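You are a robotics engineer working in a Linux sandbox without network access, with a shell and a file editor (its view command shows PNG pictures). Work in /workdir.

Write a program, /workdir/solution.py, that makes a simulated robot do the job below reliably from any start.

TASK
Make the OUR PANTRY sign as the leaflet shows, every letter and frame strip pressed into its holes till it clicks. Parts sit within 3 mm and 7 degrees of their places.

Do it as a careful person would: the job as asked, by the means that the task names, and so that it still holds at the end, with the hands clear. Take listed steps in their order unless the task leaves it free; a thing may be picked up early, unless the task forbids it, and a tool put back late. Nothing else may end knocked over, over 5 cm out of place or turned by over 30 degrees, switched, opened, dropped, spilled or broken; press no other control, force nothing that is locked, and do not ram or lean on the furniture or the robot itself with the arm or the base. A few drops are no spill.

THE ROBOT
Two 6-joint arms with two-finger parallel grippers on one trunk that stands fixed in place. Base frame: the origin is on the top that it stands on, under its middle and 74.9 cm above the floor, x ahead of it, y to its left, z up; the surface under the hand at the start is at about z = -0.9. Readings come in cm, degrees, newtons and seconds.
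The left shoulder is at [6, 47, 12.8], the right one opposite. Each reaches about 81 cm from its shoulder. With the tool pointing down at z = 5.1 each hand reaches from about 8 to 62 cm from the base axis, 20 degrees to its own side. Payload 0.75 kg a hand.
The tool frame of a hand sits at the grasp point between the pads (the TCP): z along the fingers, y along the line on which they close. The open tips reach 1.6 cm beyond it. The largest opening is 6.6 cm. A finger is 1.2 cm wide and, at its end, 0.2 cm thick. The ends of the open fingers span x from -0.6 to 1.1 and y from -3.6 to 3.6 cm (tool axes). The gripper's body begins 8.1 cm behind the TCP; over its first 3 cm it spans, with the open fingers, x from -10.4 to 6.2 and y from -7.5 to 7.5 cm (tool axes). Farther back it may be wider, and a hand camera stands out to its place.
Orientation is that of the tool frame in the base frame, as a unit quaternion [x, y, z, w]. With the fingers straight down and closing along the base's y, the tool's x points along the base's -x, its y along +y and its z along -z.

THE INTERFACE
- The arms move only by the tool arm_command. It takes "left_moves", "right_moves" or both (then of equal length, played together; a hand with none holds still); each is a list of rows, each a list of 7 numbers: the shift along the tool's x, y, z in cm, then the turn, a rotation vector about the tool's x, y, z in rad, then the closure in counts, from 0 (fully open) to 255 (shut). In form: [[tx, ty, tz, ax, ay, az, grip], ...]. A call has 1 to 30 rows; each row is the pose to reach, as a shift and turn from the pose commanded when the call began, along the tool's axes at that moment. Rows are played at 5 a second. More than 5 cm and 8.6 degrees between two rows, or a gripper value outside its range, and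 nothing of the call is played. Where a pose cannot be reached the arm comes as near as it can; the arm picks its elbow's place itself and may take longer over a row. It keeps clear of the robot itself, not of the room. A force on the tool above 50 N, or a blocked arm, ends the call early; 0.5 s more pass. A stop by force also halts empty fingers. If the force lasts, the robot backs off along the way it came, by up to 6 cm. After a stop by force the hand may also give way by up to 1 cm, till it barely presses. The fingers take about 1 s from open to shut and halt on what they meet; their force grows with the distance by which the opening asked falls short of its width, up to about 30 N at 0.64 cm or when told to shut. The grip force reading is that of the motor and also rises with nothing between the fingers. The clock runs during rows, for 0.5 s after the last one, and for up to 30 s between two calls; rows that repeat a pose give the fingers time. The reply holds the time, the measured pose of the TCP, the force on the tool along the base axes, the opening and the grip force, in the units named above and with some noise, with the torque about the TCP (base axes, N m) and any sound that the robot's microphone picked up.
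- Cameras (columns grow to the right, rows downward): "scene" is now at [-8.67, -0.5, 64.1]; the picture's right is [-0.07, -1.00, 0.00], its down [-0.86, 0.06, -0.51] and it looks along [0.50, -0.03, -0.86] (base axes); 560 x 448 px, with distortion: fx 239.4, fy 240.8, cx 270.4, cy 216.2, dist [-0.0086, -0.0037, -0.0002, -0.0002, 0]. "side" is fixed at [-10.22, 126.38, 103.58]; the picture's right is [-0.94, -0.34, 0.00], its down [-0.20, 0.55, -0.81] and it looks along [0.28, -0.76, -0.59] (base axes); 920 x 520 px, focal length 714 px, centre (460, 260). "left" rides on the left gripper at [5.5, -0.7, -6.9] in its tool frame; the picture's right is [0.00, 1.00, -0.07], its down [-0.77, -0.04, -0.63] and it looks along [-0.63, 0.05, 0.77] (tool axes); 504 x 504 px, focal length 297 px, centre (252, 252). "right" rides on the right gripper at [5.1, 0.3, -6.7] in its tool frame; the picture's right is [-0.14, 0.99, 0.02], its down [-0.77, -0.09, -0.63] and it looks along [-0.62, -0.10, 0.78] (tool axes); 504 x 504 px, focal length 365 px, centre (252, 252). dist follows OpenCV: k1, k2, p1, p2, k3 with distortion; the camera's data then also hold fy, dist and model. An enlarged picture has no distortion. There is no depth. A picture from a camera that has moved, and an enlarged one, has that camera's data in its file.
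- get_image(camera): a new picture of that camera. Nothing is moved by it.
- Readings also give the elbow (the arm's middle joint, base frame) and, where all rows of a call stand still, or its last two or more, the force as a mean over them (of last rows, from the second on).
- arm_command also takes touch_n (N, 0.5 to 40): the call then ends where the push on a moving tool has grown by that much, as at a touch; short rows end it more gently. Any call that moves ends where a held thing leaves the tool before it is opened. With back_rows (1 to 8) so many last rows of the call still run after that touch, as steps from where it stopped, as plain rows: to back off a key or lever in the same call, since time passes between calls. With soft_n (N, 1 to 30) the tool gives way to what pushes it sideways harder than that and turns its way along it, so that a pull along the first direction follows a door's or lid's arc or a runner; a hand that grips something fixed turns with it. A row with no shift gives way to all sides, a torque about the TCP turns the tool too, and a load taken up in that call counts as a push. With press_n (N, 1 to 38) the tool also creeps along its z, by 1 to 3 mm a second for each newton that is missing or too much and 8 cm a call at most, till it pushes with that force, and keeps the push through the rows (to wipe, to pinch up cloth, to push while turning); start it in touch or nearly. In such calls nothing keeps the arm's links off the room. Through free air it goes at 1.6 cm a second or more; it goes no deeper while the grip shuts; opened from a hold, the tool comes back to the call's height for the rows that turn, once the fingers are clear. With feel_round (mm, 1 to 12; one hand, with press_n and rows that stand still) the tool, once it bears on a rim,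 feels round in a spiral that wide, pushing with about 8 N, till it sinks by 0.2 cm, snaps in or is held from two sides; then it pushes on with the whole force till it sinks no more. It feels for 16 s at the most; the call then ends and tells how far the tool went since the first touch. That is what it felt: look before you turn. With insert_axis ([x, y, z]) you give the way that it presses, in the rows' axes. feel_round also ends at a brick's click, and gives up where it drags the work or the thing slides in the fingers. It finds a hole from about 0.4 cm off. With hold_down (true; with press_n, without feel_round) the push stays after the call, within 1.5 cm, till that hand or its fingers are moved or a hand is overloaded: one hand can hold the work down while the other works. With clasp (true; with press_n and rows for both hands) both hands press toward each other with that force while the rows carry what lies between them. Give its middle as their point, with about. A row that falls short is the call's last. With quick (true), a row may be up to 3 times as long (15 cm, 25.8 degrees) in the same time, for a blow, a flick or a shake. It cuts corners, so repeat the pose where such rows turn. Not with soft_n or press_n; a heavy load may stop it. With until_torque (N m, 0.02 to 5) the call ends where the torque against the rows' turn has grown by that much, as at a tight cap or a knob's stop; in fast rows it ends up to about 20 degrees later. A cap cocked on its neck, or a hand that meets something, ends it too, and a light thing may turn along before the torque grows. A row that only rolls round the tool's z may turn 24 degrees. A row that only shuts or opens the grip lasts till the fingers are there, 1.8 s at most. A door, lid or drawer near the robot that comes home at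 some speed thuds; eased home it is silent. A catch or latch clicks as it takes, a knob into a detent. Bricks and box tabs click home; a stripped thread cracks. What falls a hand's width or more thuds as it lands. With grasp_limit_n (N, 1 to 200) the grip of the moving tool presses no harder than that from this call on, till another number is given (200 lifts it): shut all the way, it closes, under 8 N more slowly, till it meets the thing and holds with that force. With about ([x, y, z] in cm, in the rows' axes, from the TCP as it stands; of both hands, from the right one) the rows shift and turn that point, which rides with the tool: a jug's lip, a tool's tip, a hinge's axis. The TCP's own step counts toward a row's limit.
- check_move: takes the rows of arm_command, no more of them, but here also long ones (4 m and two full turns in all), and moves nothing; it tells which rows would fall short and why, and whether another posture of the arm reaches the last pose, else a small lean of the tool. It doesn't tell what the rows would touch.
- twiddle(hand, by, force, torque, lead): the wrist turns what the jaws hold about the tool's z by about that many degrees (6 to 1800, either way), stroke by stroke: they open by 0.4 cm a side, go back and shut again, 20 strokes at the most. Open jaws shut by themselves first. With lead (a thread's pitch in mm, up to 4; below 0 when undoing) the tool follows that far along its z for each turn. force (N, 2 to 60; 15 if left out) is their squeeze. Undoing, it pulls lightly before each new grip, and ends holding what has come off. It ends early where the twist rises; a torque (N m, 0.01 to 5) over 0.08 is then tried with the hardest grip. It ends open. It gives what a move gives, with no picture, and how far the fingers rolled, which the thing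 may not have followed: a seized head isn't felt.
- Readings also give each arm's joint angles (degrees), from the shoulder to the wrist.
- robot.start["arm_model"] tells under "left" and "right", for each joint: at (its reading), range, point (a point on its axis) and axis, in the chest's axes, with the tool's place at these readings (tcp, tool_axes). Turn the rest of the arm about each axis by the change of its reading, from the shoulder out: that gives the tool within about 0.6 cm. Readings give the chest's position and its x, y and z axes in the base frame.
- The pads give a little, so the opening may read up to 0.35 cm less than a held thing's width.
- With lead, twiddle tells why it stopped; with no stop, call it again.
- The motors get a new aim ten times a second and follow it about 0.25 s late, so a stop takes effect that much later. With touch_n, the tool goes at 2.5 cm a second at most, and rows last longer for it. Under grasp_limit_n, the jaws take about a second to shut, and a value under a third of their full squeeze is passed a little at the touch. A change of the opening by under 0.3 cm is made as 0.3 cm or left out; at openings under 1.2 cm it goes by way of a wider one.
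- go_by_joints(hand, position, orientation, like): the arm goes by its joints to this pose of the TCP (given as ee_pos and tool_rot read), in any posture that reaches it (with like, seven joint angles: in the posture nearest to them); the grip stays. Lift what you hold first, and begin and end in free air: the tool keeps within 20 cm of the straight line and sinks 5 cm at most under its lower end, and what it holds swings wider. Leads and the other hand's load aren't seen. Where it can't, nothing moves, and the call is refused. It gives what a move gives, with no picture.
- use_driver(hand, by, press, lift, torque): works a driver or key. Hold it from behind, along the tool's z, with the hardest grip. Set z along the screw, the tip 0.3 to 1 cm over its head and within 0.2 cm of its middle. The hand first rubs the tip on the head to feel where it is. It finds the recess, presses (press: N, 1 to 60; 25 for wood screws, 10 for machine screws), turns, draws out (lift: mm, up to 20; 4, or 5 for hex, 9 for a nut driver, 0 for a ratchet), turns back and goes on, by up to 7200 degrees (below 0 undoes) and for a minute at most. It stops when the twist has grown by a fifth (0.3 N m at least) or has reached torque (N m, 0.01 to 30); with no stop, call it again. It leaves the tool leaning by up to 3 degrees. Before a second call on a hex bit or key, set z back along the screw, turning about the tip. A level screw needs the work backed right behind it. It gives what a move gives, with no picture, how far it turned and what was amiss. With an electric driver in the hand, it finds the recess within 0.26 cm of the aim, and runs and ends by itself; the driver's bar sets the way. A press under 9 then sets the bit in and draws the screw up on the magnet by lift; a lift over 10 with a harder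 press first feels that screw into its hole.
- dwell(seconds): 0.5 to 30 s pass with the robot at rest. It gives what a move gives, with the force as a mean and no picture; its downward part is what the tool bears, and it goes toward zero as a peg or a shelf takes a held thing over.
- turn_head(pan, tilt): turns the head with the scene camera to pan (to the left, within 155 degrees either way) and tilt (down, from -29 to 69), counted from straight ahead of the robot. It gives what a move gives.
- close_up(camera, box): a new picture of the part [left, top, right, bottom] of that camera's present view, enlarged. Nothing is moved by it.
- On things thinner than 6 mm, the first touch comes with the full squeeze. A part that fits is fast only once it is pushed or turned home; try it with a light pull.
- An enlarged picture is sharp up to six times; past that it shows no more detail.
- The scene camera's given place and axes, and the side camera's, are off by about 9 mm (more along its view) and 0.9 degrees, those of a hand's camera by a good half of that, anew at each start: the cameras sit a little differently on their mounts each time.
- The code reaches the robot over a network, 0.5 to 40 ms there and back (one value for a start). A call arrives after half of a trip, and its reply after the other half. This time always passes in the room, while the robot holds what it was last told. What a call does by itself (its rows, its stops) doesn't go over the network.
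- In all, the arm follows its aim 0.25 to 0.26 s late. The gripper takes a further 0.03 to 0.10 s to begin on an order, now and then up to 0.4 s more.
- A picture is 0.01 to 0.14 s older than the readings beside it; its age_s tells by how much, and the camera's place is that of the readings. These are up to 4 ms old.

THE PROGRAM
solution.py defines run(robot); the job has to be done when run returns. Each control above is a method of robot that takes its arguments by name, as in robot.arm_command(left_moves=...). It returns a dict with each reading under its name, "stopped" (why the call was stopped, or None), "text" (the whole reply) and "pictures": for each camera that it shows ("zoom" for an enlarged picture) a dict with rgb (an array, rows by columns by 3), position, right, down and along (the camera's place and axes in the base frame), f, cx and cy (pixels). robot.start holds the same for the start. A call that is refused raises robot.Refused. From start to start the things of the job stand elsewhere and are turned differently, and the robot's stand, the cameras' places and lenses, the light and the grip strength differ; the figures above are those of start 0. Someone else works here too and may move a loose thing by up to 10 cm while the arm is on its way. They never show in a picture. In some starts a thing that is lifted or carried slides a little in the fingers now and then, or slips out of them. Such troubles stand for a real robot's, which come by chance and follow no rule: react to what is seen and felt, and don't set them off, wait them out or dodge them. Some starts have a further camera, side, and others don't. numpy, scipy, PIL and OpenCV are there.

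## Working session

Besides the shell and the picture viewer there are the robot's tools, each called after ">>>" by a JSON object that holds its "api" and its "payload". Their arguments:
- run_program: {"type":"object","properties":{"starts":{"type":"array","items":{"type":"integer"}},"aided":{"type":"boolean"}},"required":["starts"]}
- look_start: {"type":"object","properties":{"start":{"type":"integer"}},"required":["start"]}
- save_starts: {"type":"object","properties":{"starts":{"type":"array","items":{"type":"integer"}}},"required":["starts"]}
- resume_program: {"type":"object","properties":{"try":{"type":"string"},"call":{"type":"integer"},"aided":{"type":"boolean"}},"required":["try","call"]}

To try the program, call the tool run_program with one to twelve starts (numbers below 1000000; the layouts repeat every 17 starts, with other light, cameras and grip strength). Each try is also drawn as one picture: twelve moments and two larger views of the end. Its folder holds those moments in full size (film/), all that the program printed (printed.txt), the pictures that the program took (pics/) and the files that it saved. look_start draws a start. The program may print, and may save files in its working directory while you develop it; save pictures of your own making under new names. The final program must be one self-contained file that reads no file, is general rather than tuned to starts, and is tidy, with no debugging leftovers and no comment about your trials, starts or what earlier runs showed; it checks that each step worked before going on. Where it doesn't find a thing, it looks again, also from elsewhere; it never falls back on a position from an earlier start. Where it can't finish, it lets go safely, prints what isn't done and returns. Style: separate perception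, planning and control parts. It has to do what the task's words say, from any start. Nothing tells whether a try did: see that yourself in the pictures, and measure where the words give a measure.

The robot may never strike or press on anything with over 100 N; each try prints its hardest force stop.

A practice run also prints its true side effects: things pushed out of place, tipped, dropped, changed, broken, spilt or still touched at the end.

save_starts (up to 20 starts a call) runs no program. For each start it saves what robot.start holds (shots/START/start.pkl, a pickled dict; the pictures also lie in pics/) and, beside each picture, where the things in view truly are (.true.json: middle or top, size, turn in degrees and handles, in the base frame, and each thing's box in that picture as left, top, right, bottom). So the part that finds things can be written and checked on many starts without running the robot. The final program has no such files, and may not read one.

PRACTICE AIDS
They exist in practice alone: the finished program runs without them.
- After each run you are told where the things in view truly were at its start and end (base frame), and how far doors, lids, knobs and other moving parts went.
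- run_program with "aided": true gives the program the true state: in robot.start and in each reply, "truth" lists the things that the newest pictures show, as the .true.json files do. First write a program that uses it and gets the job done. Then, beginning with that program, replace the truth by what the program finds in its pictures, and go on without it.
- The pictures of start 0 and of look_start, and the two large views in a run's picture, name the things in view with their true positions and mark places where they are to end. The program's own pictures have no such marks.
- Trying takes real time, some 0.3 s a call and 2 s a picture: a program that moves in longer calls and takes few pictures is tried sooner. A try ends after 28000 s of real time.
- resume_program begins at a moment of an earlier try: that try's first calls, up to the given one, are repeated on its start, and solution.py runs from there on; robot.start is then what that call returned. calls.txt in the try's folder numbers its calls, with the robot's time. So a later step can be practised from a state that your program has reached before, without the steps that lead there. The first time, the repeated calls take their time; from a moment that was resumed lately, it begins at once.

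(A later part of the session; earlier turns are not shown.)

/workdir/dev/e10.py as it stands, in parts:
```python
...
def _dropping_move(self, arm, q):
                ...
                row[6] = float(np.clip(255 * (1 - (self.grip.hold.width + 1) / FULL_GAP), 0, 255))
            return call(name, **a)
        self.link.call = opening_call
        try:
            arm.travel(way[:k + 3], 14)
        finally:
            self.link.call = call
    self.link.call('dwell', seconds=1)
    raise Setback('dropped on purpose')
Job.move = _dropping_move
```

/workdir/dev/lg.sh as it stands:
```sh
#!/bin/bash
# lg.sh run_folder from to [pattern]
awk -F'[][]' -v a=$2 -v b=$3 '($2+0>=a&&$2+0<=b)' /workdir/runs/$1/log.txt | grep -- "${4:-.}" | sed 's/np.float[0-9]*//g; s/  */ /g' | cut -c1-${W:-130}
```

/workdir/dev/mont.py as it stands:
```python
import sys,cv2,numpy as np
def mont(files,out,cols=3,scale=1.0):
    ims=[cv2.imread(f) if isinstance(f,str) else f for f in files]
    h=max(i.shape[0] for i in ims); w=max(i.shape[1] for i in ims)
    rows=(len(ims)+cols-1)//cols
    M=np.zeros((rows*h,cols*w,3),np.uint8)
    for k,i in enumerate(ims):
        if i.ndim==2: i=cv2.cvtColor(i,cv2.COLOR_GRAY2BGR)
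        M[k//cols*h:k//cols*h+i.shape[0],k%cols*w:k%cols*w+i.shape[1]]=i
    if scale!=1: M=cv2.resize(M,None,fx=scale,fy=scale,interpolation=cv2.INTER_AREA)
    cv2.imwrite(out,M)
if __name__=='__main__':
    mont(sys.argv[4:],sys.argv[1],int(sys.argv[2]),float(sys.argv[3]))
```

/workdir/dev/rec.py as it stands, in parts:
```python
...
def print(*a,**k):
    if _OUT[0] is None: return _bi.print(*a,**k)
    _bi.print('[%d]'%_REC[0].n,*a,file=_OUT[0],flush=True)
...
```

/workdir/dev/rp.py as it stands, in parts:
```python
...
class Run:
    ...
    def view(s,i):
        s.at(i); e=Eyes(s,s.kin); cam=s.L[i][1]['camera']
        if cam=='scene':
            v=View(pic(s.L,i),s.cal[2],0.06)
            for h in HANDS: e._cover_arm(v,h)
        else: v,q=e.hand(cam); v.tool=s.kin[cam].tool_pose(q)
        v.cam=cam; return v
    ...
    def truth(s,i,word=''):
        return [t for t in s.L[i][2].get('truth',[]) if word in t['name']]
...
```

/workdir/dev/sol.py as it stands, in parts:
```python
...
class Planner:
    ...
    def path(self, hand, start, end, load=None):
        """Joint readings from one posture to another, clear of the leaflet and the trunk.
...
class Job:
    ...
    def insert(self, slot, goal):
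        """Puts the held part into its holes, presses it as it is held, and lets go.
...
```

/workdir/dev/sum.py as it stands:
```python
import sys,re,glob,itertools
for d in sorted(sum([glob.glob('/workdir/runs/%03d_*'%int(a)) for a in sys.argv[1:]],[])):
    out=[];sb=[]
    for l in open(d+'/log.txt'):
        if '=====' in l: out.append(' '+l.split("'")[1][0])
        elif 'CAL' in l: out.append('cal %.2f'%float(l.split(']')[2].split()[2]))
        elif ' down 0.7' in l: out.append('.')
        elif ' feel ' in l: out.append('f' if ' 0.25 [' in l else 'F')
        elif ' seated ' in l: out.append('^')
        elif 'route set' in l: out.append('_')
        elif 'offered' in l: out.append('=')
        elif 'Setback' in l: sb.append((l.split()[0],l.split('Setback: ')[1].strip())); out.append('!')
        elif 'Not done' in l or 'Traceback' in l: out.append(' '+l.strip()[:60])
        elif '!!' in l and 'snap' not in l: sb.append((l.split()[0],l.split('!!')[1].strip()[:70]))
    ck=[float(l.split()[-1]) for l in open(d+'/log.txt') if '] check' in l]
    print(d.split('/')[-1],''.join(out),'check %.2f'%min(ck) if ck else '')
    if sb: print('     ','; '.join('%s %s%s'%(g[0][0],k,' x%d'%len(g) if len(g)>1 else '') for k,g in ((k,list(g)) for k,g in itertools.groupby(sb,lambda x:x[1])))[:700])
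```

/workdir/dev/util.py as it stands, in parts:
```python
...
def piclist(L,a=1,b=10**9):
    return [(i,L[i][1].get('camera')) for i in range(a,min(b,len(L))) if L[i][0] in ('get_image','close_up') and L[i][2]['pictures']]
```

>>> {"api": "run_program", "payload": {"starts": [68,70,72,73,75,76,80,83], "aided": true}}

```text
start 68: the program ran to its end; ended at 1517 s after 741 calls; force stops 0; side effects: none; picture: runs/019_start68/film.png
truly, at the start (base frame, cm): sign board middle [36.4, -2.7, -0.3], turned 178.0 degrees; o-shaped letter middle [38.0, 27.7, 0.7], turned 95.0 degrees; u-shaped letter middle [30.1, 32.4, 0.7], turned -85.0 degrees; r-shaped letter middle [45.4, 28.3, 0.7], turned -85.0 degrees; p-shaped letter middle [37.5, 33.1, 0.7], turned -85.0 degrees; a-shaped letter middle [31.0, 21.7, 0.7], turned -85.0 degrees; n-shaped letter middle [44.9, 33.7, 0.7], turned 95.0 degrees; t-shaped letter middle [38.0, 20.3, 0.7], turned -5.0 degrees; r-shaped letter middle [30.6, 27.1, 0.7], turned -85.0 degrees; y-shaped letter middle [45.9, 23.0, 0.7], turned -85.0 degrees; long frame strip middle [34.8, -28.8, 0.9], turned 179.0 degrees; long frame strip middle [34.7, -36.8, 0.9], turned 179.0 degrees; short frame strip middle [34.7, -32.8, 0.9], turned 89.0 degrees; short frame strip middle [34.6, -40.8, 0.9], turned -90.0 degrees; letter board middle [38.0, 27.7, -0.2], turned -85.0 degrees; frame board middle [34.7, -34.8, -0.2], turned -91.0 degrees
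truly, at the end (base frame, cm): sign board middle [36.3, -2.6, -0.3], turned 178.0 degrees; o-shaped letter middle [40.8, -6.3, 0.7], turned 178.0 degrees; u-shaped letter middle [36.2, -6.1, 0.7], turned 178.0 degrees; r-shaped letter middle [29.7, 1.1, 0.7], turned 178.0 degrees; p-shaped letter middle [47.6, 0.5, 0.7], turned 178.0 degrees; a-shaped letter middle [43.2, 0.6, 0.7], turned 179.0 degrees; n-shaped letter middle [38.7, 0.8, 0.7], turned 178.0 degrees; t-shaped letter middle [34.2, 0.9, 0.7], turned 178.0 degrees; r-shaped letter middle [31.6, -6.0, 0.7], turned 178.0 degrees; y-shaped letter middle [25.2, 1.2, 0.7], turned 178.0 degrees; long frame strip middle [36.0, -11.4, 0.9], turned 178.0 degrees; long frame strip middle [36.6, 6.1, 0.9], turned 178.0 degrees; short frame strip middle [21.0, -2.1, 0.9], turned 178.0 degrees; short frame strip middle [51.6, -3.1, 0.9], turned -2.0 degrees; striped tea towel middle [12.4, -81.7, 1.6], its own corners [[23.3, -88.9, 0.7], [12.5, -76.1, -0.2], [16.5, -75.8, 0.8], [3.9, -92.6, -0.2]], 29% lying open; frame board middle [34.6, -34.8, -0.2], turned -91.0 degrees

start 70: the program ran to its end; ended at 1294 s after 740 calls; force stops 0; side effects: none; picture: runs/019_start70/film.png
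truly, at the start (base frame, cm): sign board middle [35.2, -7.0, 0.5], turned -82.0 degrees; o-shaped letter middle [33.1, 26.2, 1.5], turned 100.0 degrees; u-shaped letter middle [24.8, 30.2, 1.5], turned -80.0 degrees; r-shaped letter middle [40.5, 27.5, 1.5], turned -80.0 degrees; p-shaped letter middle [32.1, 31.5, 1.5], turned -80.0 degrees; a-shaped letter middle [26.7, 19.6, 1.5], turned -80.0 degrees; n-shaped letter middle [39.5, 32.9, 1.5], turned 100.0 degrees; t-shaped letter middle [34.1, 20.9, 1.5], turned -80.0 degrees; r-shaped letter middle [25.7, 24.8, 1.5], turned -80.0 degrees; y-shaped letter middle [41.5, 22.3, 1.5], turned -80.0 degrees; long frame strip middle [38.4, -29.5, 1.7], turned -174.0 degrees; long frame strip middle [39.2, -37.6, 1.7], turned -174.0 degrees; short frame strip middle [38.8, -33.6, 1.7], turned 96.0 degrees; short frame strip middle [39.6, -41.6, 1.7], turned 96.0 degrees; letter board middle [33.1, 26.2, 0.6], turned -80.0 degrees; frame board middle [39.0, -35.6, 0.6], turned -84.0 degrees
truly, at the end (base frame, cm): sign board middle [35.2, -7.1, 0.5], turned -81.0 degrees; o-shaped letter middle [38.0, -2.0, 1.4], turned 99.0 degrees; u-shaped letter middle [38.7, -6.6, 1.4], turned -81.0 degrees; r-shaped letter middle [32.8, -14.3, 1.4], turned -81.0 degrees; p-shaped letter middle [30.1, 3.5, 1.4], turned -82.0 degrees; a-shaped letter middle [30.8, -0.9, 1.4], turned -81.0 degrees; n-shaped letter middle [31.4, -5.4, 1.4], turned 99.0 degrees; t-shaped letter middle [32.1, -9.9, 1.4], turned -81.0 degrees; r-shaped letter middle [39.4, -11.2, 1.4], turned -81.0 degrees; y-shaped letter middle [33.5, -18.8, 1.4], turned -81.0 degrees; long frame strip middle [44.0, -5.8, 1.6], turned -81.0 degrees; long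 frame strip middle [26.5, -8.4, 1.6], turned 98.0 degrees; short frame strip middle [33.0, 8.1, 1.6], turned 99.0 degrees; short frame strip middle [37.5, -22.3, 1.6], turned 98.0 degrees; striped tea towel middle [23.3, -85.2, 2.3], its own corners [[35.0, -90.8, 1.5], [22.7, -79.6, 0.6], [26.5, -78.8, 1.6], [16.3, -97.1, 0.6]], 29% lying open; frame board middle [39.0, -35.5, 0.6], turned -84.0 degrees

start 72: the program ran to its end; ended at 1460 s after 732 calls; force stops 0; side effects: none; picture: runs/019_start72/film.png
truly, at the start (base frame, cm): sign board middle [28.2, -5.1, 0.3], turned -94.0 degrees; o-shaped letter middle [40.2, 24.4, 1.4], turned -104.0 degrees; u-shaped letter middle [33.6, 32.2, 1.4], turned -104.0 degrees; r-shaped letter middle [48.2, 22.4, 1.4], turned -104.0 degrees; p-shaped letter middle [41.6, 30.2, 1.4], turned -104.0 degrees; a-shaped letter middle [30.8, 20.6, 1.4], turned -104.0 degrees; n-shaped letter middle [49.7, 28.3, 1.4], turned 76.0 degrees; t-shaped letter middle [38.8, 18.7, 1.4], turned -104.0 degrees; r-shaped letter middle [32.2, 26.4, 1.4], turned -104.0 degrees; y-shaped letter middle [46.9, 16.7, 1.4], turned -104.0 degrees; long frame strip middle [36.3, -27.7, 1.7], turned -172.0 degrees; long frame strip middle [37.5, -36.5, 1.7], turned -172.0 degrees; short frame strip middle [36.9, -32.1, 1.7], turned 98.0 degrees; short frame strip middle [38.1, -41.0, 1.7], turned 98.0 degrees; letter board middle [40.2, 24.4, 0.4], turned -104.0 degrees; frame board middle [37.2, -34.3, 0.4], turned -82.0 degrees
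truly, at the end (base frame, cm): sign board middle [28.3, -5.2, 0.3], turned -94.0 degrees; o-shaped letter middle [32.5, -0.4, 1.4], turned -94.0 degrees; u-shaped letter middle [32.1, -5.4, 1.4], turned -95.0 degrees; r-shaped letter middle [23.8, -12.4, 1.4], turned -94.0 degrees; p-shaped letter middle [25.3, 7.6, 1.4], turned -94.0 degrees; a-shaped letter middle [24.9, 2.6, 1.4], turned -94.0 degrees; n-shaped letter middle [24.6, -2.4, 1.4], turned 86.0 degrees; t-shaped letter middle [24.2, -7.4, 1.4], turned -94.0 degrees; r-shaped letter middle [31.7, -10.5, 1.4], turned -94.0 degrees; y-shaped letter middle [23.5, -17.3, 1.4], turned -94.0 degrees; long frame strip middle [38.0, -5.9, 1.6], turned -94.0 degrees; long frame strip middle [18.5, -4.4, 1.6], turned -94.0 degrees; short frame strip middle [28.5, -3.9, 1.9], turned -75.0 degrees; short frame strip middle [29.5, 11.8, 1.6], turned -94.0 degrees; frame board middle [37.2, -34.3, 0.4], turned -82.0 degrees; striped tea towel middle [6.5, -80.1, 2.1], its own corners [[16.9, -88.0, 1.3], [7.1, -74.5, 0.3], [11.0, -74.5, 1.4], [-2.7, -90.4, 0.3]], 29% lying open

start 73: the program ran to its end; ended at 1029 s after 537 calls; force stops 3, the hardest at 66 N; side effects: none; picture: runs/019_start73/film.png
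truly, at the start (base frame, cm): sign board middle [30.2, -0.5, 0.2], turned 90.0 degrees; o-shaped letter middle [33.9, 32.9, 1.3], turned 93.0 degrees; u-shaped letter middle [25.3, 38.4, 1.3], turned -87.0 degrees; r-shaped letter middle [42.1, 33.4, 1.3], turned -87.0 degrees; p-shaped letter middle [33.5, 38.8, 1.3], turned -87.0 degrees; a-shaped letter middle [25.9, 26.5, 1.3], turned -87.0 degrees; n-shaped letter middle [41.7, 39.3, 1.3], turned 93.0 degrees; t-shaped letter middle [34.2, 27.0, 1.3], turned -87.0 degrees; r-shaped letter middle [25.6, 32.4, 1.3], turned -87.0 degrees; y-shaped letter middle [42.4, 27.5, 1.3], turned -87.0 degrees; long frame strip middle [33.9, -22.8, 1.5], turned 177.0 degrees; long frame strip middle [33.4, -31.7, 1.5], turned 177.0 degrees; short frame strip middle [33.7, -27.3, 1.5], turned 87.0 degrees; short frame strip middle [33.2, -36.1, 1.5], turned 87.0 degrees; letter board middle [33.8, 32.9, 0.3], turned -87.0 degrees; pantry sign leaflet middle [62.2, 0.9, 12.8], turned -92.0 degrees
truly, at the end (base frame, cm): sign board middle [30.2, -0.6, 0.2], turned 90.0 degrees; o-shaped letter middle [26.4, -5.7, 1.2], turned 90.0 degrees; u-shaped letter middle [26.4, -0.6, 1.2], turned 90.0 degrees; r-shaped letter middle [26.4, 4.5, 1.2], turned 90.0 degrees; p-shaped letter middle [34.1, -13.0, 1.2], turned 90.0 degrees; a-shaped letter middle [34.1, -8.1, 1.2], turned 90.0 degrees; n-shaped letter middle [34.1, -3.1, 1.2], turned 90.0 degrees; t-shaped letter middle [34.1, 1.9, 1.2], turned 90.0 degrees; r-shaped letter middle [34.1, 6.9, 1.2], turned 90.0 degrees; y-shaped letter middle [34.1, 11.8, 1.2], turned 90.0 degrees; long frame strip middle [20.5, -0.6, 1.4], turned -90.0 degrees; long frame strip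 middle [40.0, -0.6, 1.4], turned -90.0 degrees; short frame strip middle [33.8, -27.2, 1.5], turned 87.0 degrees; short frame strip middle [32.4, -29.7, 1.9], turned 100.0 degrees; striped tea towel middle [7.6, -76.0, 2.0], its own corners [[18.2, -83.5, 1.2], [7.9, -70.4, 0.2], [11.8, -70.2, 1.2], [-1.3, -86.6, 0.2]], 29% lying open; letter board middle [33.8, 33.0, 0.3], turned -87.0 degrees

start 75: the program ran to its end; ended at 1142 s after 528 calls; force stops 0; side effects: none; picture: runs/019_start75/film.png
truly, at the start (base frame, cm): sign board middle [31.3, -15.9, 0.5], turned -177.0 degrees; o-shaped letter middle [35.1, 20.0, 1.6], turned 98.0 degrees; u-shaped letter middle [26.5, 24.6, 1.6], turned -82.0 degrees; r-shaped letter middle [43.0, 21.0, 1.6], turned -83.0 degrees; p-shaped letter middle [34.3, 25.6, 1.6], turned -83.0 degrees; a-shaped letter middle [28.0, 13.3, 1.6], turned -83.0 degrees; n-shaped letter middle [42.2, 26.6, 1.6], turned 97.0 degrees; t-shaped letter middle [35.9, 14.3, 1.6], turned -82.0 degrees; r-shaped letter middle [27.2, 18.9, 1.6], turned -83.0 degrees; y-shaped letter middle [43.7, 15.4, 1.6], turned -82.0 degrees; long frame strip middle [37.1, -35.2, 1.8], turned -169.0 degrees; long frame strip middle [38.7, -43.6, 1.8], turned -169.0 degrees; short frame strip middle [37.9, -39.4, 1.8], turned 101.0 degrees; short frame strip middle [39.5, -47.8, 1.8], turned 101.0 degrees; letter board middle [35.1, 20.0, 0.6], turned -82.0 degrees; pantry sign leaflet middle [61.2, -6.5, 13.1], turned -91.0 degrees
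truly, at the end (base frame, cm): sign board middle [31.4, -15.8, 0.5], turned -177.0 degrees; o-shaped letter middle [36.4, -19.2, 1.5], turned 3.0 degrees; u-shaped letter middle [31.6, -19.5, 1.5], turned -177.0 degrees; r-shaped letter middle [26.7, -19.7, 1.5], turned -177.0 degrees; p-shaped letter middle [43.1, -11.4, 1.5], turned -177.0 degrees; a-shaped letter middle [38.3, -11.7, 1.5], turned -177.0 degrees; n-shaped letter middle [33.5, -11.9, 1.5], turned 3.0 degrees; t-shaped letter middle [28.8, -12.2, 1.5], turned -177.0 degrees; r-shaped letter middle [24.0, -12.4, 1.5], turned -177.0 degrees; y-shaped letter middle [19.2, -12.7, 1.5], turned -176.0 degrees; long frame strip middle [37.1, -35.2, 1.8], turned -169.0 degrees; long frame strip middle [32.7, -27.3, 0.7], turned -177.0 degrees; short frame strip middle [37.9, -39.4, 1.8], turned 101.0 degrees; short frame strip middle [39.5, -47.8, 1.8], turned 101.0 degrees; frame board middle [38.3, -41.5, 0.6], turned -79.0 degrees; striped tea towel middle [10.4, -87.9, 2.3], its own corners [[21.4, -95.0, 1.5], [10.5, -82.4, 0.5], [14.4, -82.0, 1.6], [2.0, -99.0, 0.6]], 29% lying open

start 76: the program ran to its end; ended at 998 s after 456 calls; force stops 0; side effects: none; picture: runs/019_start76/film.png
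truly, at the start (base frame, cm): sign board middle [27.0, 0.8, 0.0], turned -85.0 degrees; o-shaped letter middle [32.1, 30.2, 1.0], turned 92.0 degrees; u-shaped letter middle [24.2, 35.5, 1.0], turned -88.0 degrees; r-shaped letter middle [39.8, 30.4, 1.0], turned -88.0 degrees; p-shaped letter middle [31.9, 35.8, 1.0], turned -89.0 degrees; a-shaped letter middle [24.6, 24.4, 1.0], turned -88.0 degrees; n-shaped letter middle [39.7, 36.0, 1.0], turned 92.0 degrees; t-shaped letter middle [32.3, 24.7, 1.0], turned -88.0 degrees; r-shaped letter middle [24.4, 30.0, 1.0], turned -88.0 degrees; y-shaped letter middle [40.0, 24.9, 1.0], turned -88.0 degrees; long frame strip middle [33.5, -25.9, 1.2], turned -162.0 degrees; long frame strip middle [36.1, -33.8, 1.2], turned -162.0 degrees; short frame strip middle [34.6, -19.1, 0.1], turned 94.0 degrees; short frame strip middle [37.4, -37.7, 1.2], turned 108.0 degrees; letter board middle [32.1, 30.2, 0.0], turned -88.0 degrees; pantry sign leaflet middle [59.6, 9.0, 12.6], turned -83.0 degrees
truly, at the end (base frame, cm): sign board middle [26.9, 0.8, 0.0], turned -83.0 degrees; o-shaped letter middle [29.9, 5.9, 0.9], turned 98.0 degrees; u-shaped letter middle [30.5, 1.2, 0.9], turned -84.0 degrees; r-shaped letter middle [24.2, -6.6, 0.9], turned -83.0 degrees; p-shaped letter middle [21.8, 11.9, 0.9], turned -83.0 degrees; a-shaped letter middle [22.4, 7.2, 0.9], turned -83.0 degrees; n-shaped letter middle [23.0, 2.6, 0.9], turned 97.0 degrees; t-shaped letter middle [23.6, -2.0, 0.9], turned -83.0 degrees; r-shaped letter middle [31.1, -3.5, 0.9], turned -82.0 degrees; y-shaped letter middle [24.8, -11.2, 0.9], turned -83.0 degrees; long frame strip middle [33.5, -25.9, 1.2], turned -162.0 degrees; long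 frame strip middle [35.8, 0.9, 1.9], turned -86.0 degrees; short frame strip middle [34.6, -19.1, 0.1], turned 94.0 degrees; short frame strip middle [37.4, -37.7, 1.2], turned 108.0 degrees; striped tea towel middle [12.1, -78.5, 1.8], its own corners [[23.3, -85.2, 0.9], [12.0, -73.0, 0.0], [15.9, -72.4, 1.0], [4.1, -89.8, 0.0]], 29% lying open; frame board middle [35.4, -31.8, 0.0], turned -72.0 degrees

start 80: the program ran to its end; ended at 2057 s after 820 calls; force stops 0; side effects: none; picture: runs/019_start80/film.png
truly, at the start (base frame, cm): sign board middle [34.5, -9.4, 0.1], turned 173.0 degrees; o-shaped letter middle [39.2, 24.9, 1.2], turned 82.0 degrees; u-shaped letter middle [32.0, 31.6, 1.2], turned -97.0 degrees; r-shaped letter middle [47.0, 23.8, 1.2], turned -98.0 degrees; p-shaped letter middle [39.9, 30.6, 1.2], turned -98.0 degrees; a-shaped letter middle [30.5, 20.3, 1.2], turned -98.0 degrees; n-shaped letter middle [47.8, 29.6, 1.2], turned 82.0 degrees; t-shaped letter middle [38.4, 19.2, 1.2], turned -98.0 degrees; r-shaped letter middle [31.2, 25.9, 1.2], turned -98.0 degrees; y-shaped letter middle [46.3, 18.2, 1.2], turned -98.0 degrees; long frame strip middle [36.7, -30.5, 1.4], turned 174.0 degrees; long frame strip middle [35.8, -39.0, 1.4], turned 174.0 degrees; short frame strip middle [36.3, -34.8, 1.4], turned 84.0 degrees; short frame strip middle [35.3, -43.3, 1.4], turned 84.0 degrees; letter board middle [39.2, 24.9, 0.2], turned -98.0 degrees; frame board middle [36.0, -36.9, 0.2], turned -96.0 degrees
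truly, at the end (base frame, cm): sign board middle [34.5, -9.3, 0.1], turned 173.0 degrees; o-shaped letter middle [38.9, -13.6, 1.1], turned 173.0 degrees; u-shaped letter middle [34.1, -13.0, 1.1], turned 173.0 degrees; r-shaped letter middle [27.8, -4.7, 1.1], turned 173.0 degrees; p-shaped letter middle [46.9, -7.1, 1.1], turned 173.0 degrees; a-shaped letter middle [42.1, -6.5, 1.1], turned 173.0 degrees; n-shaped letter middle [37.4, -5.9, 1.1], turned -7.0 degrees; t-shaped letter middle [32.6, -5.3, 1.1], turned 173.0 degrees; r-shaped letter middle [29.2, -12.4, 1.1], turned 173.0 degrees; y-shaped letter middle [23.1, -4.1, 1.1], turned 173.0 degrees; long frame strip middle [25.6, -24.7, 0.3], turned 174.0 degrees; long frame strip middle [33.3, -18.6, 1.3], turned 173.0 degrees; short frame strip middle [36.3, -34.8, 1.4], turned 84.0 degrees; short frame strip middle [35.3, -43.3, 1.4], turned 84.0 degrees; frame board middle [36.0, -36.9, 0.2], turned -96.0 degrees; striped tea towel middle [7.0, -82.5, 1.9], its own corners [[17.4, -90.5, 1.1], [7.5, -77.0, 0.1], [11.4, -76.9, 1.2], [-2.2, -92.9, 0.1]], 29% lying open

start 83: the program ran to its end; ended at 1122 s after 596 calls; force stops 0; side effects: none; picture: runs/019_start83/film.png
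truly, at the start (base frame, cm): sign board middle [32.7, 7.6, -0.2], turned -5.0 degrees; o-shaped letter middle [40.8, 35.8, 0.9], turned 98.0 degrees; u-shaped letter middle [31.7, 40.6, 0.9], turned -82.0 degrees; r-shaped letter middle [49.1, 37.0, 0.9], turned -82.0 degrees; p-shaped letter middle [39.9, 41.8, 0.9], turned -82.0 degrees; a-shaped letter middle [33.4, 28.7, 0.9], turned -82.0 degrees; n-shaped letter middle [48.2, 43.0, 0.9], turned 98.0 degrees; t-shaped letter middle [41.7, 29.9, 0.9], turned -82.0 degrees; r-shaped letter middle [32.5, 34.6, 0.9], turned -82.0 degrees; y-shaped letter middle [49.9, 31.1, 0.9], turned -82.0 degrees; long frame strip middle [28.6, -22.4, 1.1], turned 164.0 degrees; long frame strip middle [26.2, -31.1, 1.1], turned 164.0 degrees; short frame strip middle [27.4, -26.7, 1.1], turned 74.0 degrees; short frame strip middle [29.0, -12.8, -0.1], turned -92.0 degrees; letter board middle [40.8, 35.8, -0.2], turned -82.0 degrees; frame board middle [26.8, -28.9, -0.2], turned -106.0 degrees
truly, at the end (base frame, cm): sign board middle [32.7, 7.6, -0.2], turned -5.0 degrees; o-shaped letter middle [27.9, 12.0, 0.8], turned 175.0 degrees; u-shaped letter middle [33.0, 11.5, 0.8], turned -5.0 degrees; r-shaped letter middle [39.9, 3.1, 0.8], turned -5.0 degrees; p-shaped letter middle [19.8, 4.9, 0.8], turned -5.0 degrees; a-shaped letter middle [24.8, 4.4, 0.8], turned -5.0 degrees; n-shaped letter middle [29.8, 4.0, 0.8], turned 175.0 degrees; t-shaped letter middle [34.8, 3.5, 0.8], turned -5.0 degrees; r-shaped letter middle [38.2, 11.1, 0.8], turned -4.0 degrees; y-shaped letter middle [44.9, 2.6, 0.8], turned -5.0 degrees; long frame strip middle [31.8, -2.2, 1.0], turned 175.0 degrees; long frame strip middle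 [33.5, 17.5, 1.0], turned 175.0 degrees; short frame strip middle [15.6, 9.2, 1.0], turned -5.0 degrees; short frame strip middle [49.7, 6.1, 1.0], turned 175.0 degrees; striped tea towel middle [9.2, -71.0, 1.5], its own corners [[19.8, -78.6, 0.7], [9.6, -65.4, -0.2], [13.5, -65.2, 0.8], [0.3, -81.6, -0.2]], 29% lying open; letter board middle [40.7, 35.8, -0.2], turned -82.0 degrees
```

```bash
cd /workdir; python3 dev/sum.py 19 | sed 's/dropped on purpose/DROP/g' | cut -c1-520; for s in 72 73 75 76 80; do echo "--- $s"; n=$(grep -n 'DROP' runs/019_start$s/log.txt | tail -1 | cut -d: -f1); tail -n +$n runs/019_start$s/log.txt | grep -v 'home\|=====\|] sign' | sed 's/np.float[0-9]*//g; s/  */ /g' | cut -c1-150 | head -14; done
```

```text
019_start68 cal 0.47 U! U. R! R. O_! O. A. N! N.ffF P. R! R. T. Y. l! l. l! l! l. s! s.^ s! s. check 0.72
      [64] DROP x4; [357] ['stopped in row 5 (left hand): the held thing left the tool; the comm; [357] the left arm stopped: stopped in row 5 (left hand): the held thing left the tool; the commanded pose is now the measured one; [468] DROP x2; [532] the long strip has moved; [609] DROP x2
019_start70 cal 0.36 U.ff R! R.^ O. A.^ N.^ P.^ R.^ T. Y_. l! l. l! l. s! s.ff s! s. check 0.83
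      [93] DROP x2; [511] the long strip has moved; [589] DROP x2
019_start72 cal 0.36 U. R.^ O. A.^ N. P! P.^ R.^ T. Y. l! l.ff l! l. s! s! s! s! s. s! s! s! s! s! s! [732] Not done: short strip 
      [231] DROP x4; [564] the short strip is not where it was x3; [655] no short strip is in sight; [670] no hand can bring a short strip to its place x4; [730] the short strip is not where it was
019_start73 cal 0.39 U. R. O. A. N! N. P.ffff R. T. Y. l! l. l! l. s! s! s! s! s! s! [537] Not done: short strip, short strip 
      [166] DROP x4; [441] the short strip is not where it was x2; [483] ['stopped in row 4 (right hand): the force on the tool passed its limi; [483] the right arm stopped: stopped in row 4 (right hand): the force on the tool passed its limit at 64 N (the readings are from after the stop); the commanded pose is now the measured one; [509] ['stopped in row 4 (right hand): the force on the tool passed its limi; [509] the right arm stopped: stopped in row 4 (right hand): the force on the tool passed its limit at 62 N
019_start75 cal 0.39 U! U. R_.fff O_. A. N! N. P_. R. T. Y. l! l! l! l! l! l! [528] Not done: long strip, long strip, short strip, short s 
      [63] DROP x3; [461] the long strip has moved; [478] the long strip is not where it was x3; [527] no hand can bring a long strip to its place
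019_start76 cal 0.40 U.ffffFFF R. O! O. A. N. P. R. T.ff Y! Y. l! l! l! l! l! l! [456] Not done: long strip, long strip, short strip, short s 
      [122] DROP x3; [386] the long strip is not where it was; [403] no hand can bring a long strip to its place; [420] the long strip is not where it was x3
019_start80 cal 0.43 U! U_. R_. O_! O_. A. N! N. P_! P! P_.^ R! R. T. Y. l! l. l! l! l! l! l! l! [820] Not done: long strip, short strip, short strip 
      [63] DROP x4; [374] the P has moved; [540] DROP x2; [692] the long strip has moved; [706] the long strip is not where it was x2; [761] the long strip has moved x3
019_start83 cal 0.55 U! U. R.f O. A. N. P. R! R. T. Y.ff l! l. l! l. s! s. s! s. check 0.84
      [62] DROP x6
--- 72
[546] DROP short strip 18 False
[548] Setback: dropped on purpose
[555] stock s[ 15.9 -12.1]0.71 s[ 37.5 -41.2]1.00
[560] pegs [[1.0, 1.0, 0.25], [-0.02, 0.57, 0.09], [-1.0, 1.0, 0.1], [0.02, 0.57, 0.03]]
[560] sides short strip 1.0 [ 37.44 -41.07 2.01] [ 0. -0. 1.] 2 [ 37.54 -41.17 1.82]
[564] pegs [[0.97, 0.32, 0.25], [0.21, 0.49, 0.03], [-0.97, 0.32, 0.1], [-0.21, 0.49, 0.04]]
[564] sides short strip 0.32 [ 16.27 -12.53 0.88] [ 0.03 -0.24 0.97] 2 [ 15.89 -12.13 2.13]
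[564] Setback: the short strip is not where it was
[571] stock s[16.2 -9.4]0.71 s[ 37.5 -41.2]1.00
[576] pegs [[1.0, 1.0, 0.25], [-0.04, 0.55, 0.08], [-1.0, 1.0, 0.1], [0.04, 0.55, 0.03]]
[576] sides short strip 1.0 [ 37.44 -41.08 2.01] [ 0. -0. 1.] 2 [ 37.54 -41.17 1.83]
[580] pegs [[0.99, 0.3, 0.25], [-0.07, 0.44, 0.06], [-0.99, 0.3, 0.08], [0.07, 0.44, 0.01]]
[580] sides short strip 0.37 [16.57 -9.58 1.16] [0. 0. 1.] 2 [16.2 -9.43 2.13]
[580] Setback: the short strip is not where it was
--- 73
[424] DROP short strip 13 False
[426] Setback: dropped on purpose
[433] stock s[19.1 -8.6]0.80 s[ 32.6 -29.4]0.90
[437] pegs [[0.98, 0.73, 0.25], [-0.33, 0.71, 0.77], [-0.98, 0.73, 0.05], [0.33, 0.71, 0.06]]
[437] sides short strip 0.71 [ 32.45 -29.23 1.91] [ 0. 0.94 -0.33] 2 [ 32.56 -29.4 1.73]
[441] pegs [[1.0, 0.38, 0.25], [-0.04, 0.4, 0.05], [-1.0, 0.38, 0.05], [0.04, 0.4, 0.0]]
[441] sides short strip 0.35 [20.38 -9.46 -0.97] [-0. 0. 1.] 2 [19.06 -8.61 2.09]
[441] Setback: the short strip is not where it was
[448] stock s[ 19.2 -10.2]0.88 s[ 32.6 -29.4]0.90
[452] pegs [[0.98, 0.73, 0.25], [-0.34, 0.68, 0.78], [-0.98, 0.73, 0.05], [0.34, 0.68, 0.05]]
[452] sides short strip 0.68 [ 32.45 -29.23 1.9 ] [ 0. 0.94 -0.34] 2 [ 32.56 -29.4 1.73]
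[457] pegs [[0.98, 0.43, 0.25], [-0.11, 0.49, 0.06], [-0.98, 0.43, 0.07], [0.11, 0.48, 0.02]]
[457] sides short strip 0.43 [19.8 -9.5 0.54] [0.17 0.13 0.98] 2 [ 19.16 -10.15 1.93]
[457] Setback: the short strip is not where it was
--- 75
[439] DROP long strip 16 False
[441] Setback: dropped on purpose
[448] stock s[ 39.1 -47.7]1.00 s[ 37.5 -39.3]1.00 l[ 31.8 -26.4]0.90 l[ 36.7 -35.1]1.00
[453] pegs [[1.0, 1.0, 0.25], [-0.01, 0.56, 0.07], [-1.0, 1.0, 0.04], [0.01, 0.56, 0.0]]
[453] sides long strip 1.0 [ 36.76 -35.15 2.14] [0. 0. 1.] 2 [ 36.7 -35.11 2.23]
[459] pegs [[0.93, 0.63, 0.25], [0.48, 0.53, 0.0], [-0.93, 0.63, 0.04], [-0.48, 0.53, 0.08]]
[459] sides long strip 0.63 [ 31.31 -25.72 3.4 ] [-0. -0.36 0.93] 2 [ 31.75 -26.39 2.09]
[459] route insert right 0.5 1.6297301617129802 [ 0. 0. -1.]
[461] hover 0.28 [ 0.06 -0.62 -0. 0.01 0. 0.89] False
[461] Setback: the long strip has moved
[467] stock s[ 39.1 -47.7]1.00 s[ 37.5 -39.3]1.00 l[ 31.8 -26.4]0.91 l[ 36.7 -35.1]1.00
[472] pegs [[1.0, 1.0, 0.25], [-0.01, 0.57, 0.07], [-1.0, 1.0, 0.04], [0.01, 0.57, 0.0]]
[472] sides long strip 1.0 [ 36.76 -35.15 2.14] [0. 0. 1.] 2 [ 36.71 -35.11 2.22]
[478] pegs [[0.96, 0.53, 0.25], [0.44, 0.22, 0.52], [-0.96, 0.53, 0.05], [-0.44, 0.22, 0.56]]
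--- 76
[366] DROP long strip 20 False
[368] Setback: dropped on purpose
[375] stock l[35.4 1.2]0.90 s[36.6 -7.4]0.96 s[ 37.1 -37.5]0.99 l[ 33.2 -25.7]1.00
[380] pegs [[1.0, 1.0, 0.25], [0.09, 0.53, 0.03], [-1.0, 1.0, 0.04], [-0.09, 0.52, 0.02]]
[380] sides long strip 1.0 [ 33.21 -25.7 1.61] [0. 0. 1.] 2 [ 33.19 -25.69 1.62]
[386] pegs [[0.76, 0.47, 0.25], [0.55, 0.47, 0.0], [-0.76, 0.47, 0.06], [-0.55, 0.47, 0.02]]
[386] sides long strip 0.47 [35.75 1.53 -0.08] [ 0. -0.65 0.76] 2 [35.37 1.17 2.25]
[386] Setback: the long strip is not where it was
[392] stock l[35.4 1.2]0.91 s[36.6 -7.4]0.93 s[ 37.1 -37.5]0.99 l[ 33.2 -25.7]1.00
[397] pegs [[1.0, 1.0, 0.25], [0.09, 0.66, 0.03], [-1.0, 1.0, 0.04], [-0.09, 0.66, 0.02]]
[397] sides long strip 1.0 [ 33.21 -25.7 1.61] [ 0. -0. 1.] 2 [ 33.19 -25.69 1.62]
[403] pegs [[0.64, 0.56, 0.0], [0.67, 0.49, 0.0], [-0.64, 0.56, 0.04], [-0.67, 0.49, 0.03]]
[403] sides long strip 0.56 [35.3 1.1 2.44] [-0. 0.77 -0.64] 2 [35.36 1.21 2.27]
[403] Setback: no hand can bring a long strip to its place
--- 80
[651] DROP long strip 20 False
[653] Setback: dropped on purpose
[660] stock s[ 36.4 -34.3]1.00 s[ 35.5 -42.9]1.00 l[ 32.1 -21.5]0.98 l[ 36. -38.6]1.00
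[664] pegs [[1.0, 0.91, 0.25], [-0.13, 0.51, 0.02], [-1.0, 0.91, 0.04], [0.13, 0.51, 0.04]]
[664] sides long strip 0.9 [ 35.96 -38.63 1.67] [0. 0. 1.] 2 [ 35.98 -38.63 1.67]
[668] pegs [[1.0, 0.68, 0.25], [0.01, 0.99, 0.03], [-1.0, 0.68, 0.03], [-0.01, 0.99, 0.61]]
[668] sides long strip 0.99 [ 32.8 -21.95 0.15] [ 0. -1. -0.] 2 [ 32.07 -21.48 1.61]
[668] route insert right 0.1 1.6357174330453046 [ 0. 0. -1.]
[670] hover 1.0 [-0.09 0. 0.01 0. -0.02 -0.05] False
[675] grasp [-0.03 0.01 0.03] [-0.02 -0. 0.01] 0.6 -0.09571743304530456 [1.33 0.35 1.41]
[679] sign 0.89 [-0.01 0. 0. -0. 0.01 0.01] 0.92 [ 0.02 -0.04 0.04 0.01 0.06 0.22]
[679] load 0.82 [-0.03 0. 0.04 -0.08 -0.53 -0.15]
[682] down 0.7 [0.02 0.09 0.81 0.01 0.03 0.76] [1. 1.3 2.3]
[683] down 0.45 [-0.03 0.01 0.56 -0.02 0.04 0.5 ] [0.1 0.2 1.4]
```

```bash
cd /workdir/dev && cat > q3.py <<'EOF'
from rp import *
ims=[]
for spec in sys.argv[1:]:
    n,i,k=spec.split(':'); R=Run(n); j=[j for j,c in piclist(R.L,1,int(i)+1) if c=='scene'][int(k)]
    ims.append(np.uint8(R.view(j).rgb[:,:,::-1])); print(n,j,[(t['name'][:5],t['centre'],t['yaw'],t['tilt']) for t in R.truth(j,'strip') if t['tilt']>2 or 1])
mont(ims,'a.jpg',3,1)
EOF
python3 q3.py 19_72:555:-3 19_73:433:-1 19_75:448:-1 19_76:375:-3 19_80:706:-1 19_72:655:-3 | cut -c1-300;  cd ..; W=150 dev/lg.sh 019_start80 683 730 | grep -v 'home\|====\|] sign'
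```

```text
[683] down 0.45 [-0.03 0.01 0.56 -0.02 0.04 0.5 ] [0.1 0.2 1.4]
[684] down 0.2 [-0.07 -0.04 0.24 -0.06 0.02 0.27] [-3.2 -1.9 1.7]
[685] down -0.1 [0. 0.05 0.17 0. 0.07 0.1 ] [0.3 1.4 5. ]
[686] !! ['heard: snap'] None
[686] press 7.0 [-0.03 -0.03 -0.16] [ 1.28 2.49 12.1 ]
[690] route hand over right 13.6 1.8401821121759676 [ 0.26 0.97 -0. ]
[692] hover 0.0 [0. 0. 0. 0. 0. 0.] False
[692] Setback: the long strip has moved
[698] stock l[ 52.1 -11.4]0.70 s[ 35.5 -42.9]1.00 s[ 36.4 -34.3]1.00
[706] pegs [[-0.99, 0.31, 0.02], [-1.0, 0.18, 0.02], [0.99, 0.31, 0.25], [1.0, 0.18, 0.25]]
[706] sides long strip 0.31 [ 51.87 -11.22 2.23] [-0.03 -0.15 0.99] 3 [ 52.15 -11.39 1.83]
[706] Setback: the long strip is not where it was
[712] stock l[ 52.1 -11.4]0.70 s[ 35.5 -42.9]1.00 s[ 36.4 -34.3]1.00
[720] pegs [[0.09, 0.31, 0.02], [-0.15, 0.39, 0.01], [-0.09, 0.31, 0.01], [0.15, 0.39, 0.03]]
[720] sides long strip 0.39 [ 52.61 -11.89 1.14] [0.03 0.99 0.15] 3 [ 52.15 -11.4 1.83]
[720] Setback: the long strip is not where it wasTraceback (most recent call last):
  File "/workdir/dev/q3.py", line 5, in <module>
    ims.append(np.uint8(R.view(j).rgb[:,:,::-1])); print(n,j,[(t['name'][:5],t['centre'],t['yaw'],t['tilt']) for t in R.truth(j,'strip') if t['tilt']>2 or 1])
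                                                                                                                                            ~^^^^^^^^
KeyError: 'tilt'
```

```bash
cd /workdir/dev && sed -i "s/t\['yaw'\],t\['tilt'\]) for t in R.truth(j,'strip') if t\['tilt'\]>2 or 1/t['yaw'],t['tilt']) for t in R.truth(j,'strip') if 'tilt' in t/" q3.py && python3 q3.py 19_72:555:-3 19_73:433:-1 19_75:448:-1 19_76:375:-3 19_80:706:-1 19_72:655:-3 | cut -c1-300
```

```text
19_72 553 [('long ', [38.0, -5.9, 1.6], -94.0, 0), ('long ', [18.5, -4.4, 1.6], -94.0, 0), ('short', [28.5, -3.9, 1.9], 40.0, 90), ('short', [38.1, -41.0, 1.7], 98.0, 0)]
19_73 433 [('long ', [20.5, -0.6, 1.4], -90.0, 0), ('long ', [40.0, -0.6, 1.4], -90.0, 0), ('short', [33.7, -27.2, 1.5], 87.0, 0), ('short', [32.3, -29.7, 1.9], 100.0, 90)]
19_75 448 [('long ', [37.1, -35.2, 1.8], -169.0, 0), ('long ', [32.7, -27.3, 0.7], -177.0, 90), ('short', [37.9, -39.4, 1.8], 101.0, 0), ('short', [39.5, -47.8, 1.8], 101.0, 0)]
19_76 373 [('long ', [33.5, -25.9, 1.2], -162.0, 0), ('long ', [35.8, 0.9, 1.9], -86.0, 0), ('short', [34.6, -19.1, 0.1], 94.0, 90), ('short', [37.4, -37.7, 1.2], 108.0, 0)]
19_80 698 [('long ', [25.6, -24.7, 0.3], 174.0, 90), ('long ', [33.3, -18.6, 1.3], 173.0, 0), ('short', [36.3, -34.8, 1.4], 84.0, 0), ('short', [35.3, -43.3, 1.4], 84.0, 0)]
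19_72 603 [('long ', [38.0, -5.9, 1.6], -94.0, 0), ('long ', [18.5, -4.4, 1.6], -94.0, 0), ('short', [28.5, -3.9, 1.9], 40.0, 90), ('short', [38.1, -41.0, 1.7], 98.0, 0)]
```

View /workdir/dev/a.jpg

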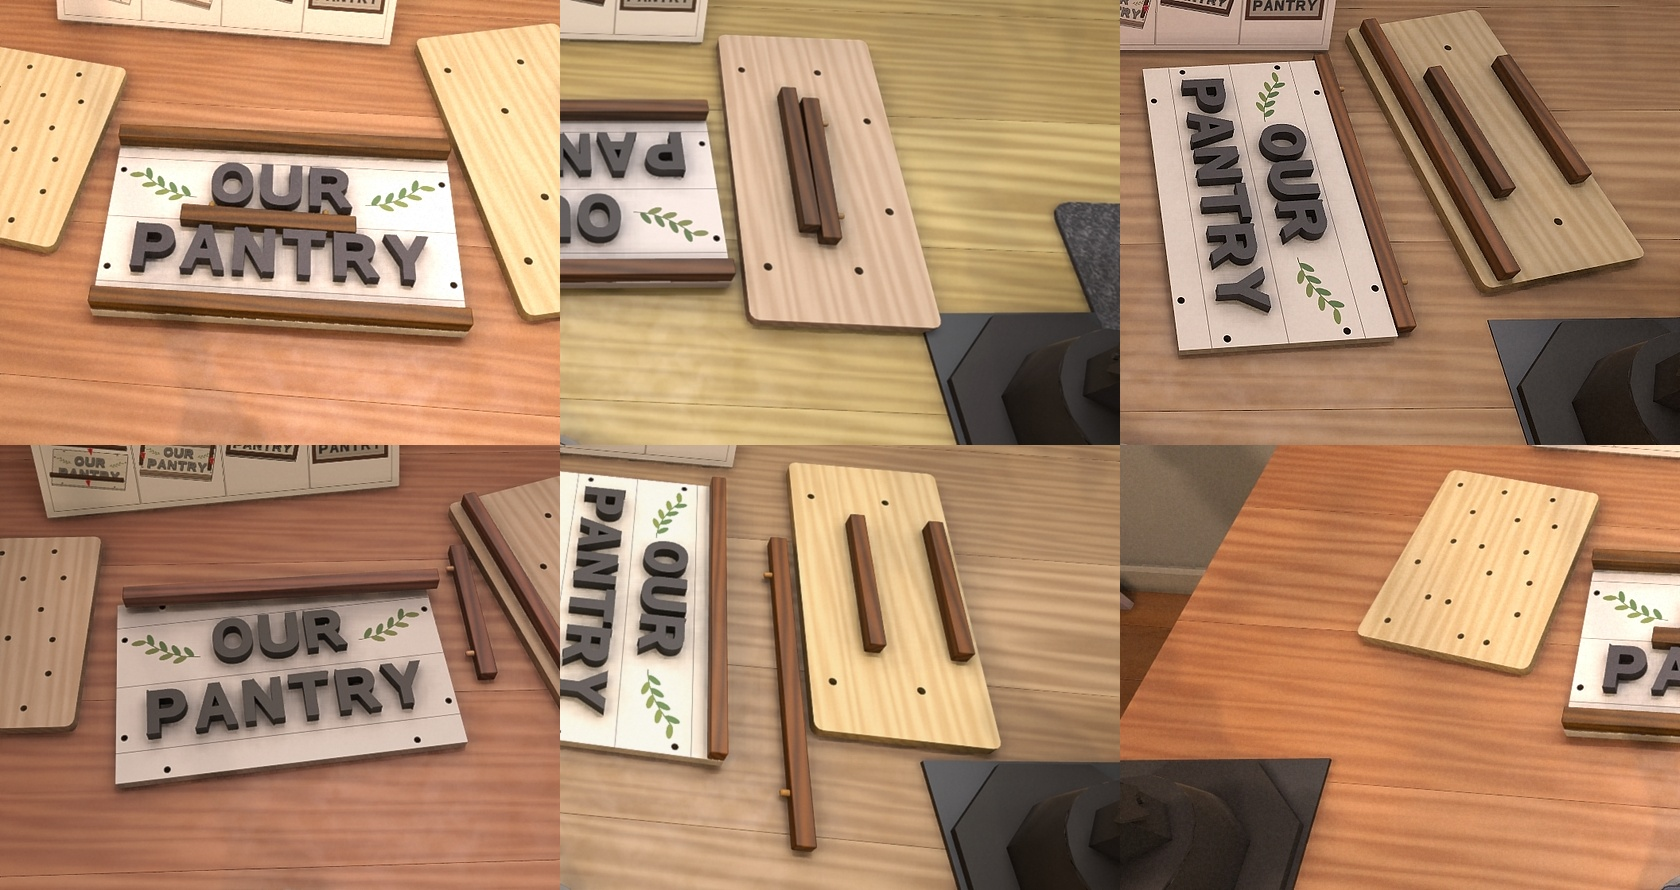

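```bash
cd /workdir && python3 - <<'EOF'
import sys; sys.path.insert(0,'/workdir/dev')
from rp import *
ims=[]
for n,i in (('19_75',459),('19_76',386),('19_73',437)):
    R=Run(n); js=[j for j,c in piclist(R.L,i-7,i+1) if c!='scene'][-2:]
    ims+=[np.uint8(R.view(j).rgb[:,:,::-1]) for j in js]
mont(ims,'dev/a.jpg',3,1)
EOF
W=170 dev/lg.sh 019_start73 465 484 | grep -v 'home\|====\|] sign'
```

```text
[468] pegs [[0.98, 0.73, 0.25], [-0.34, 0.71, 0.77], [-0.98, 0.73, 0.05], [0.34, 0.71, 0.06]]
[468] sides short strip 0.71 [ 32.45 -29.23 1.91] [ 0. 0.94 -0.34] 2 [ 32.56 -29.4 1.73]
[472] pegs [[0.99, 0.64, 0.25], [0.15, 0.46, 0.03], [-0.99, 0.64, 0.07], [-0.15, 0.46, 0.03]]
[472] sides short strip 0.64 [19.8 -8.98 0.39] [0. 0. 1.] 2 [ 19.11 -10.23 1.93]
[472] route hand over right 26.7 1.9039927759129445 [-0.71 -0.71 0. ]
[475] hover 0.89 [ 0.01 -0.02 -0.04 0.07 0.04 -0.23] False
[483] !! ['stopped in row 4 (right hand): the force on the tool passed its limit at 64 N (the readings are from after the stop); the commanded pose is now the measured on
[483] Setback: the right arm stopped: stopped in row 4 (right hand): the force on the tool passed its limit at 64 N (the readings are from after the stop); the commanded 
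```

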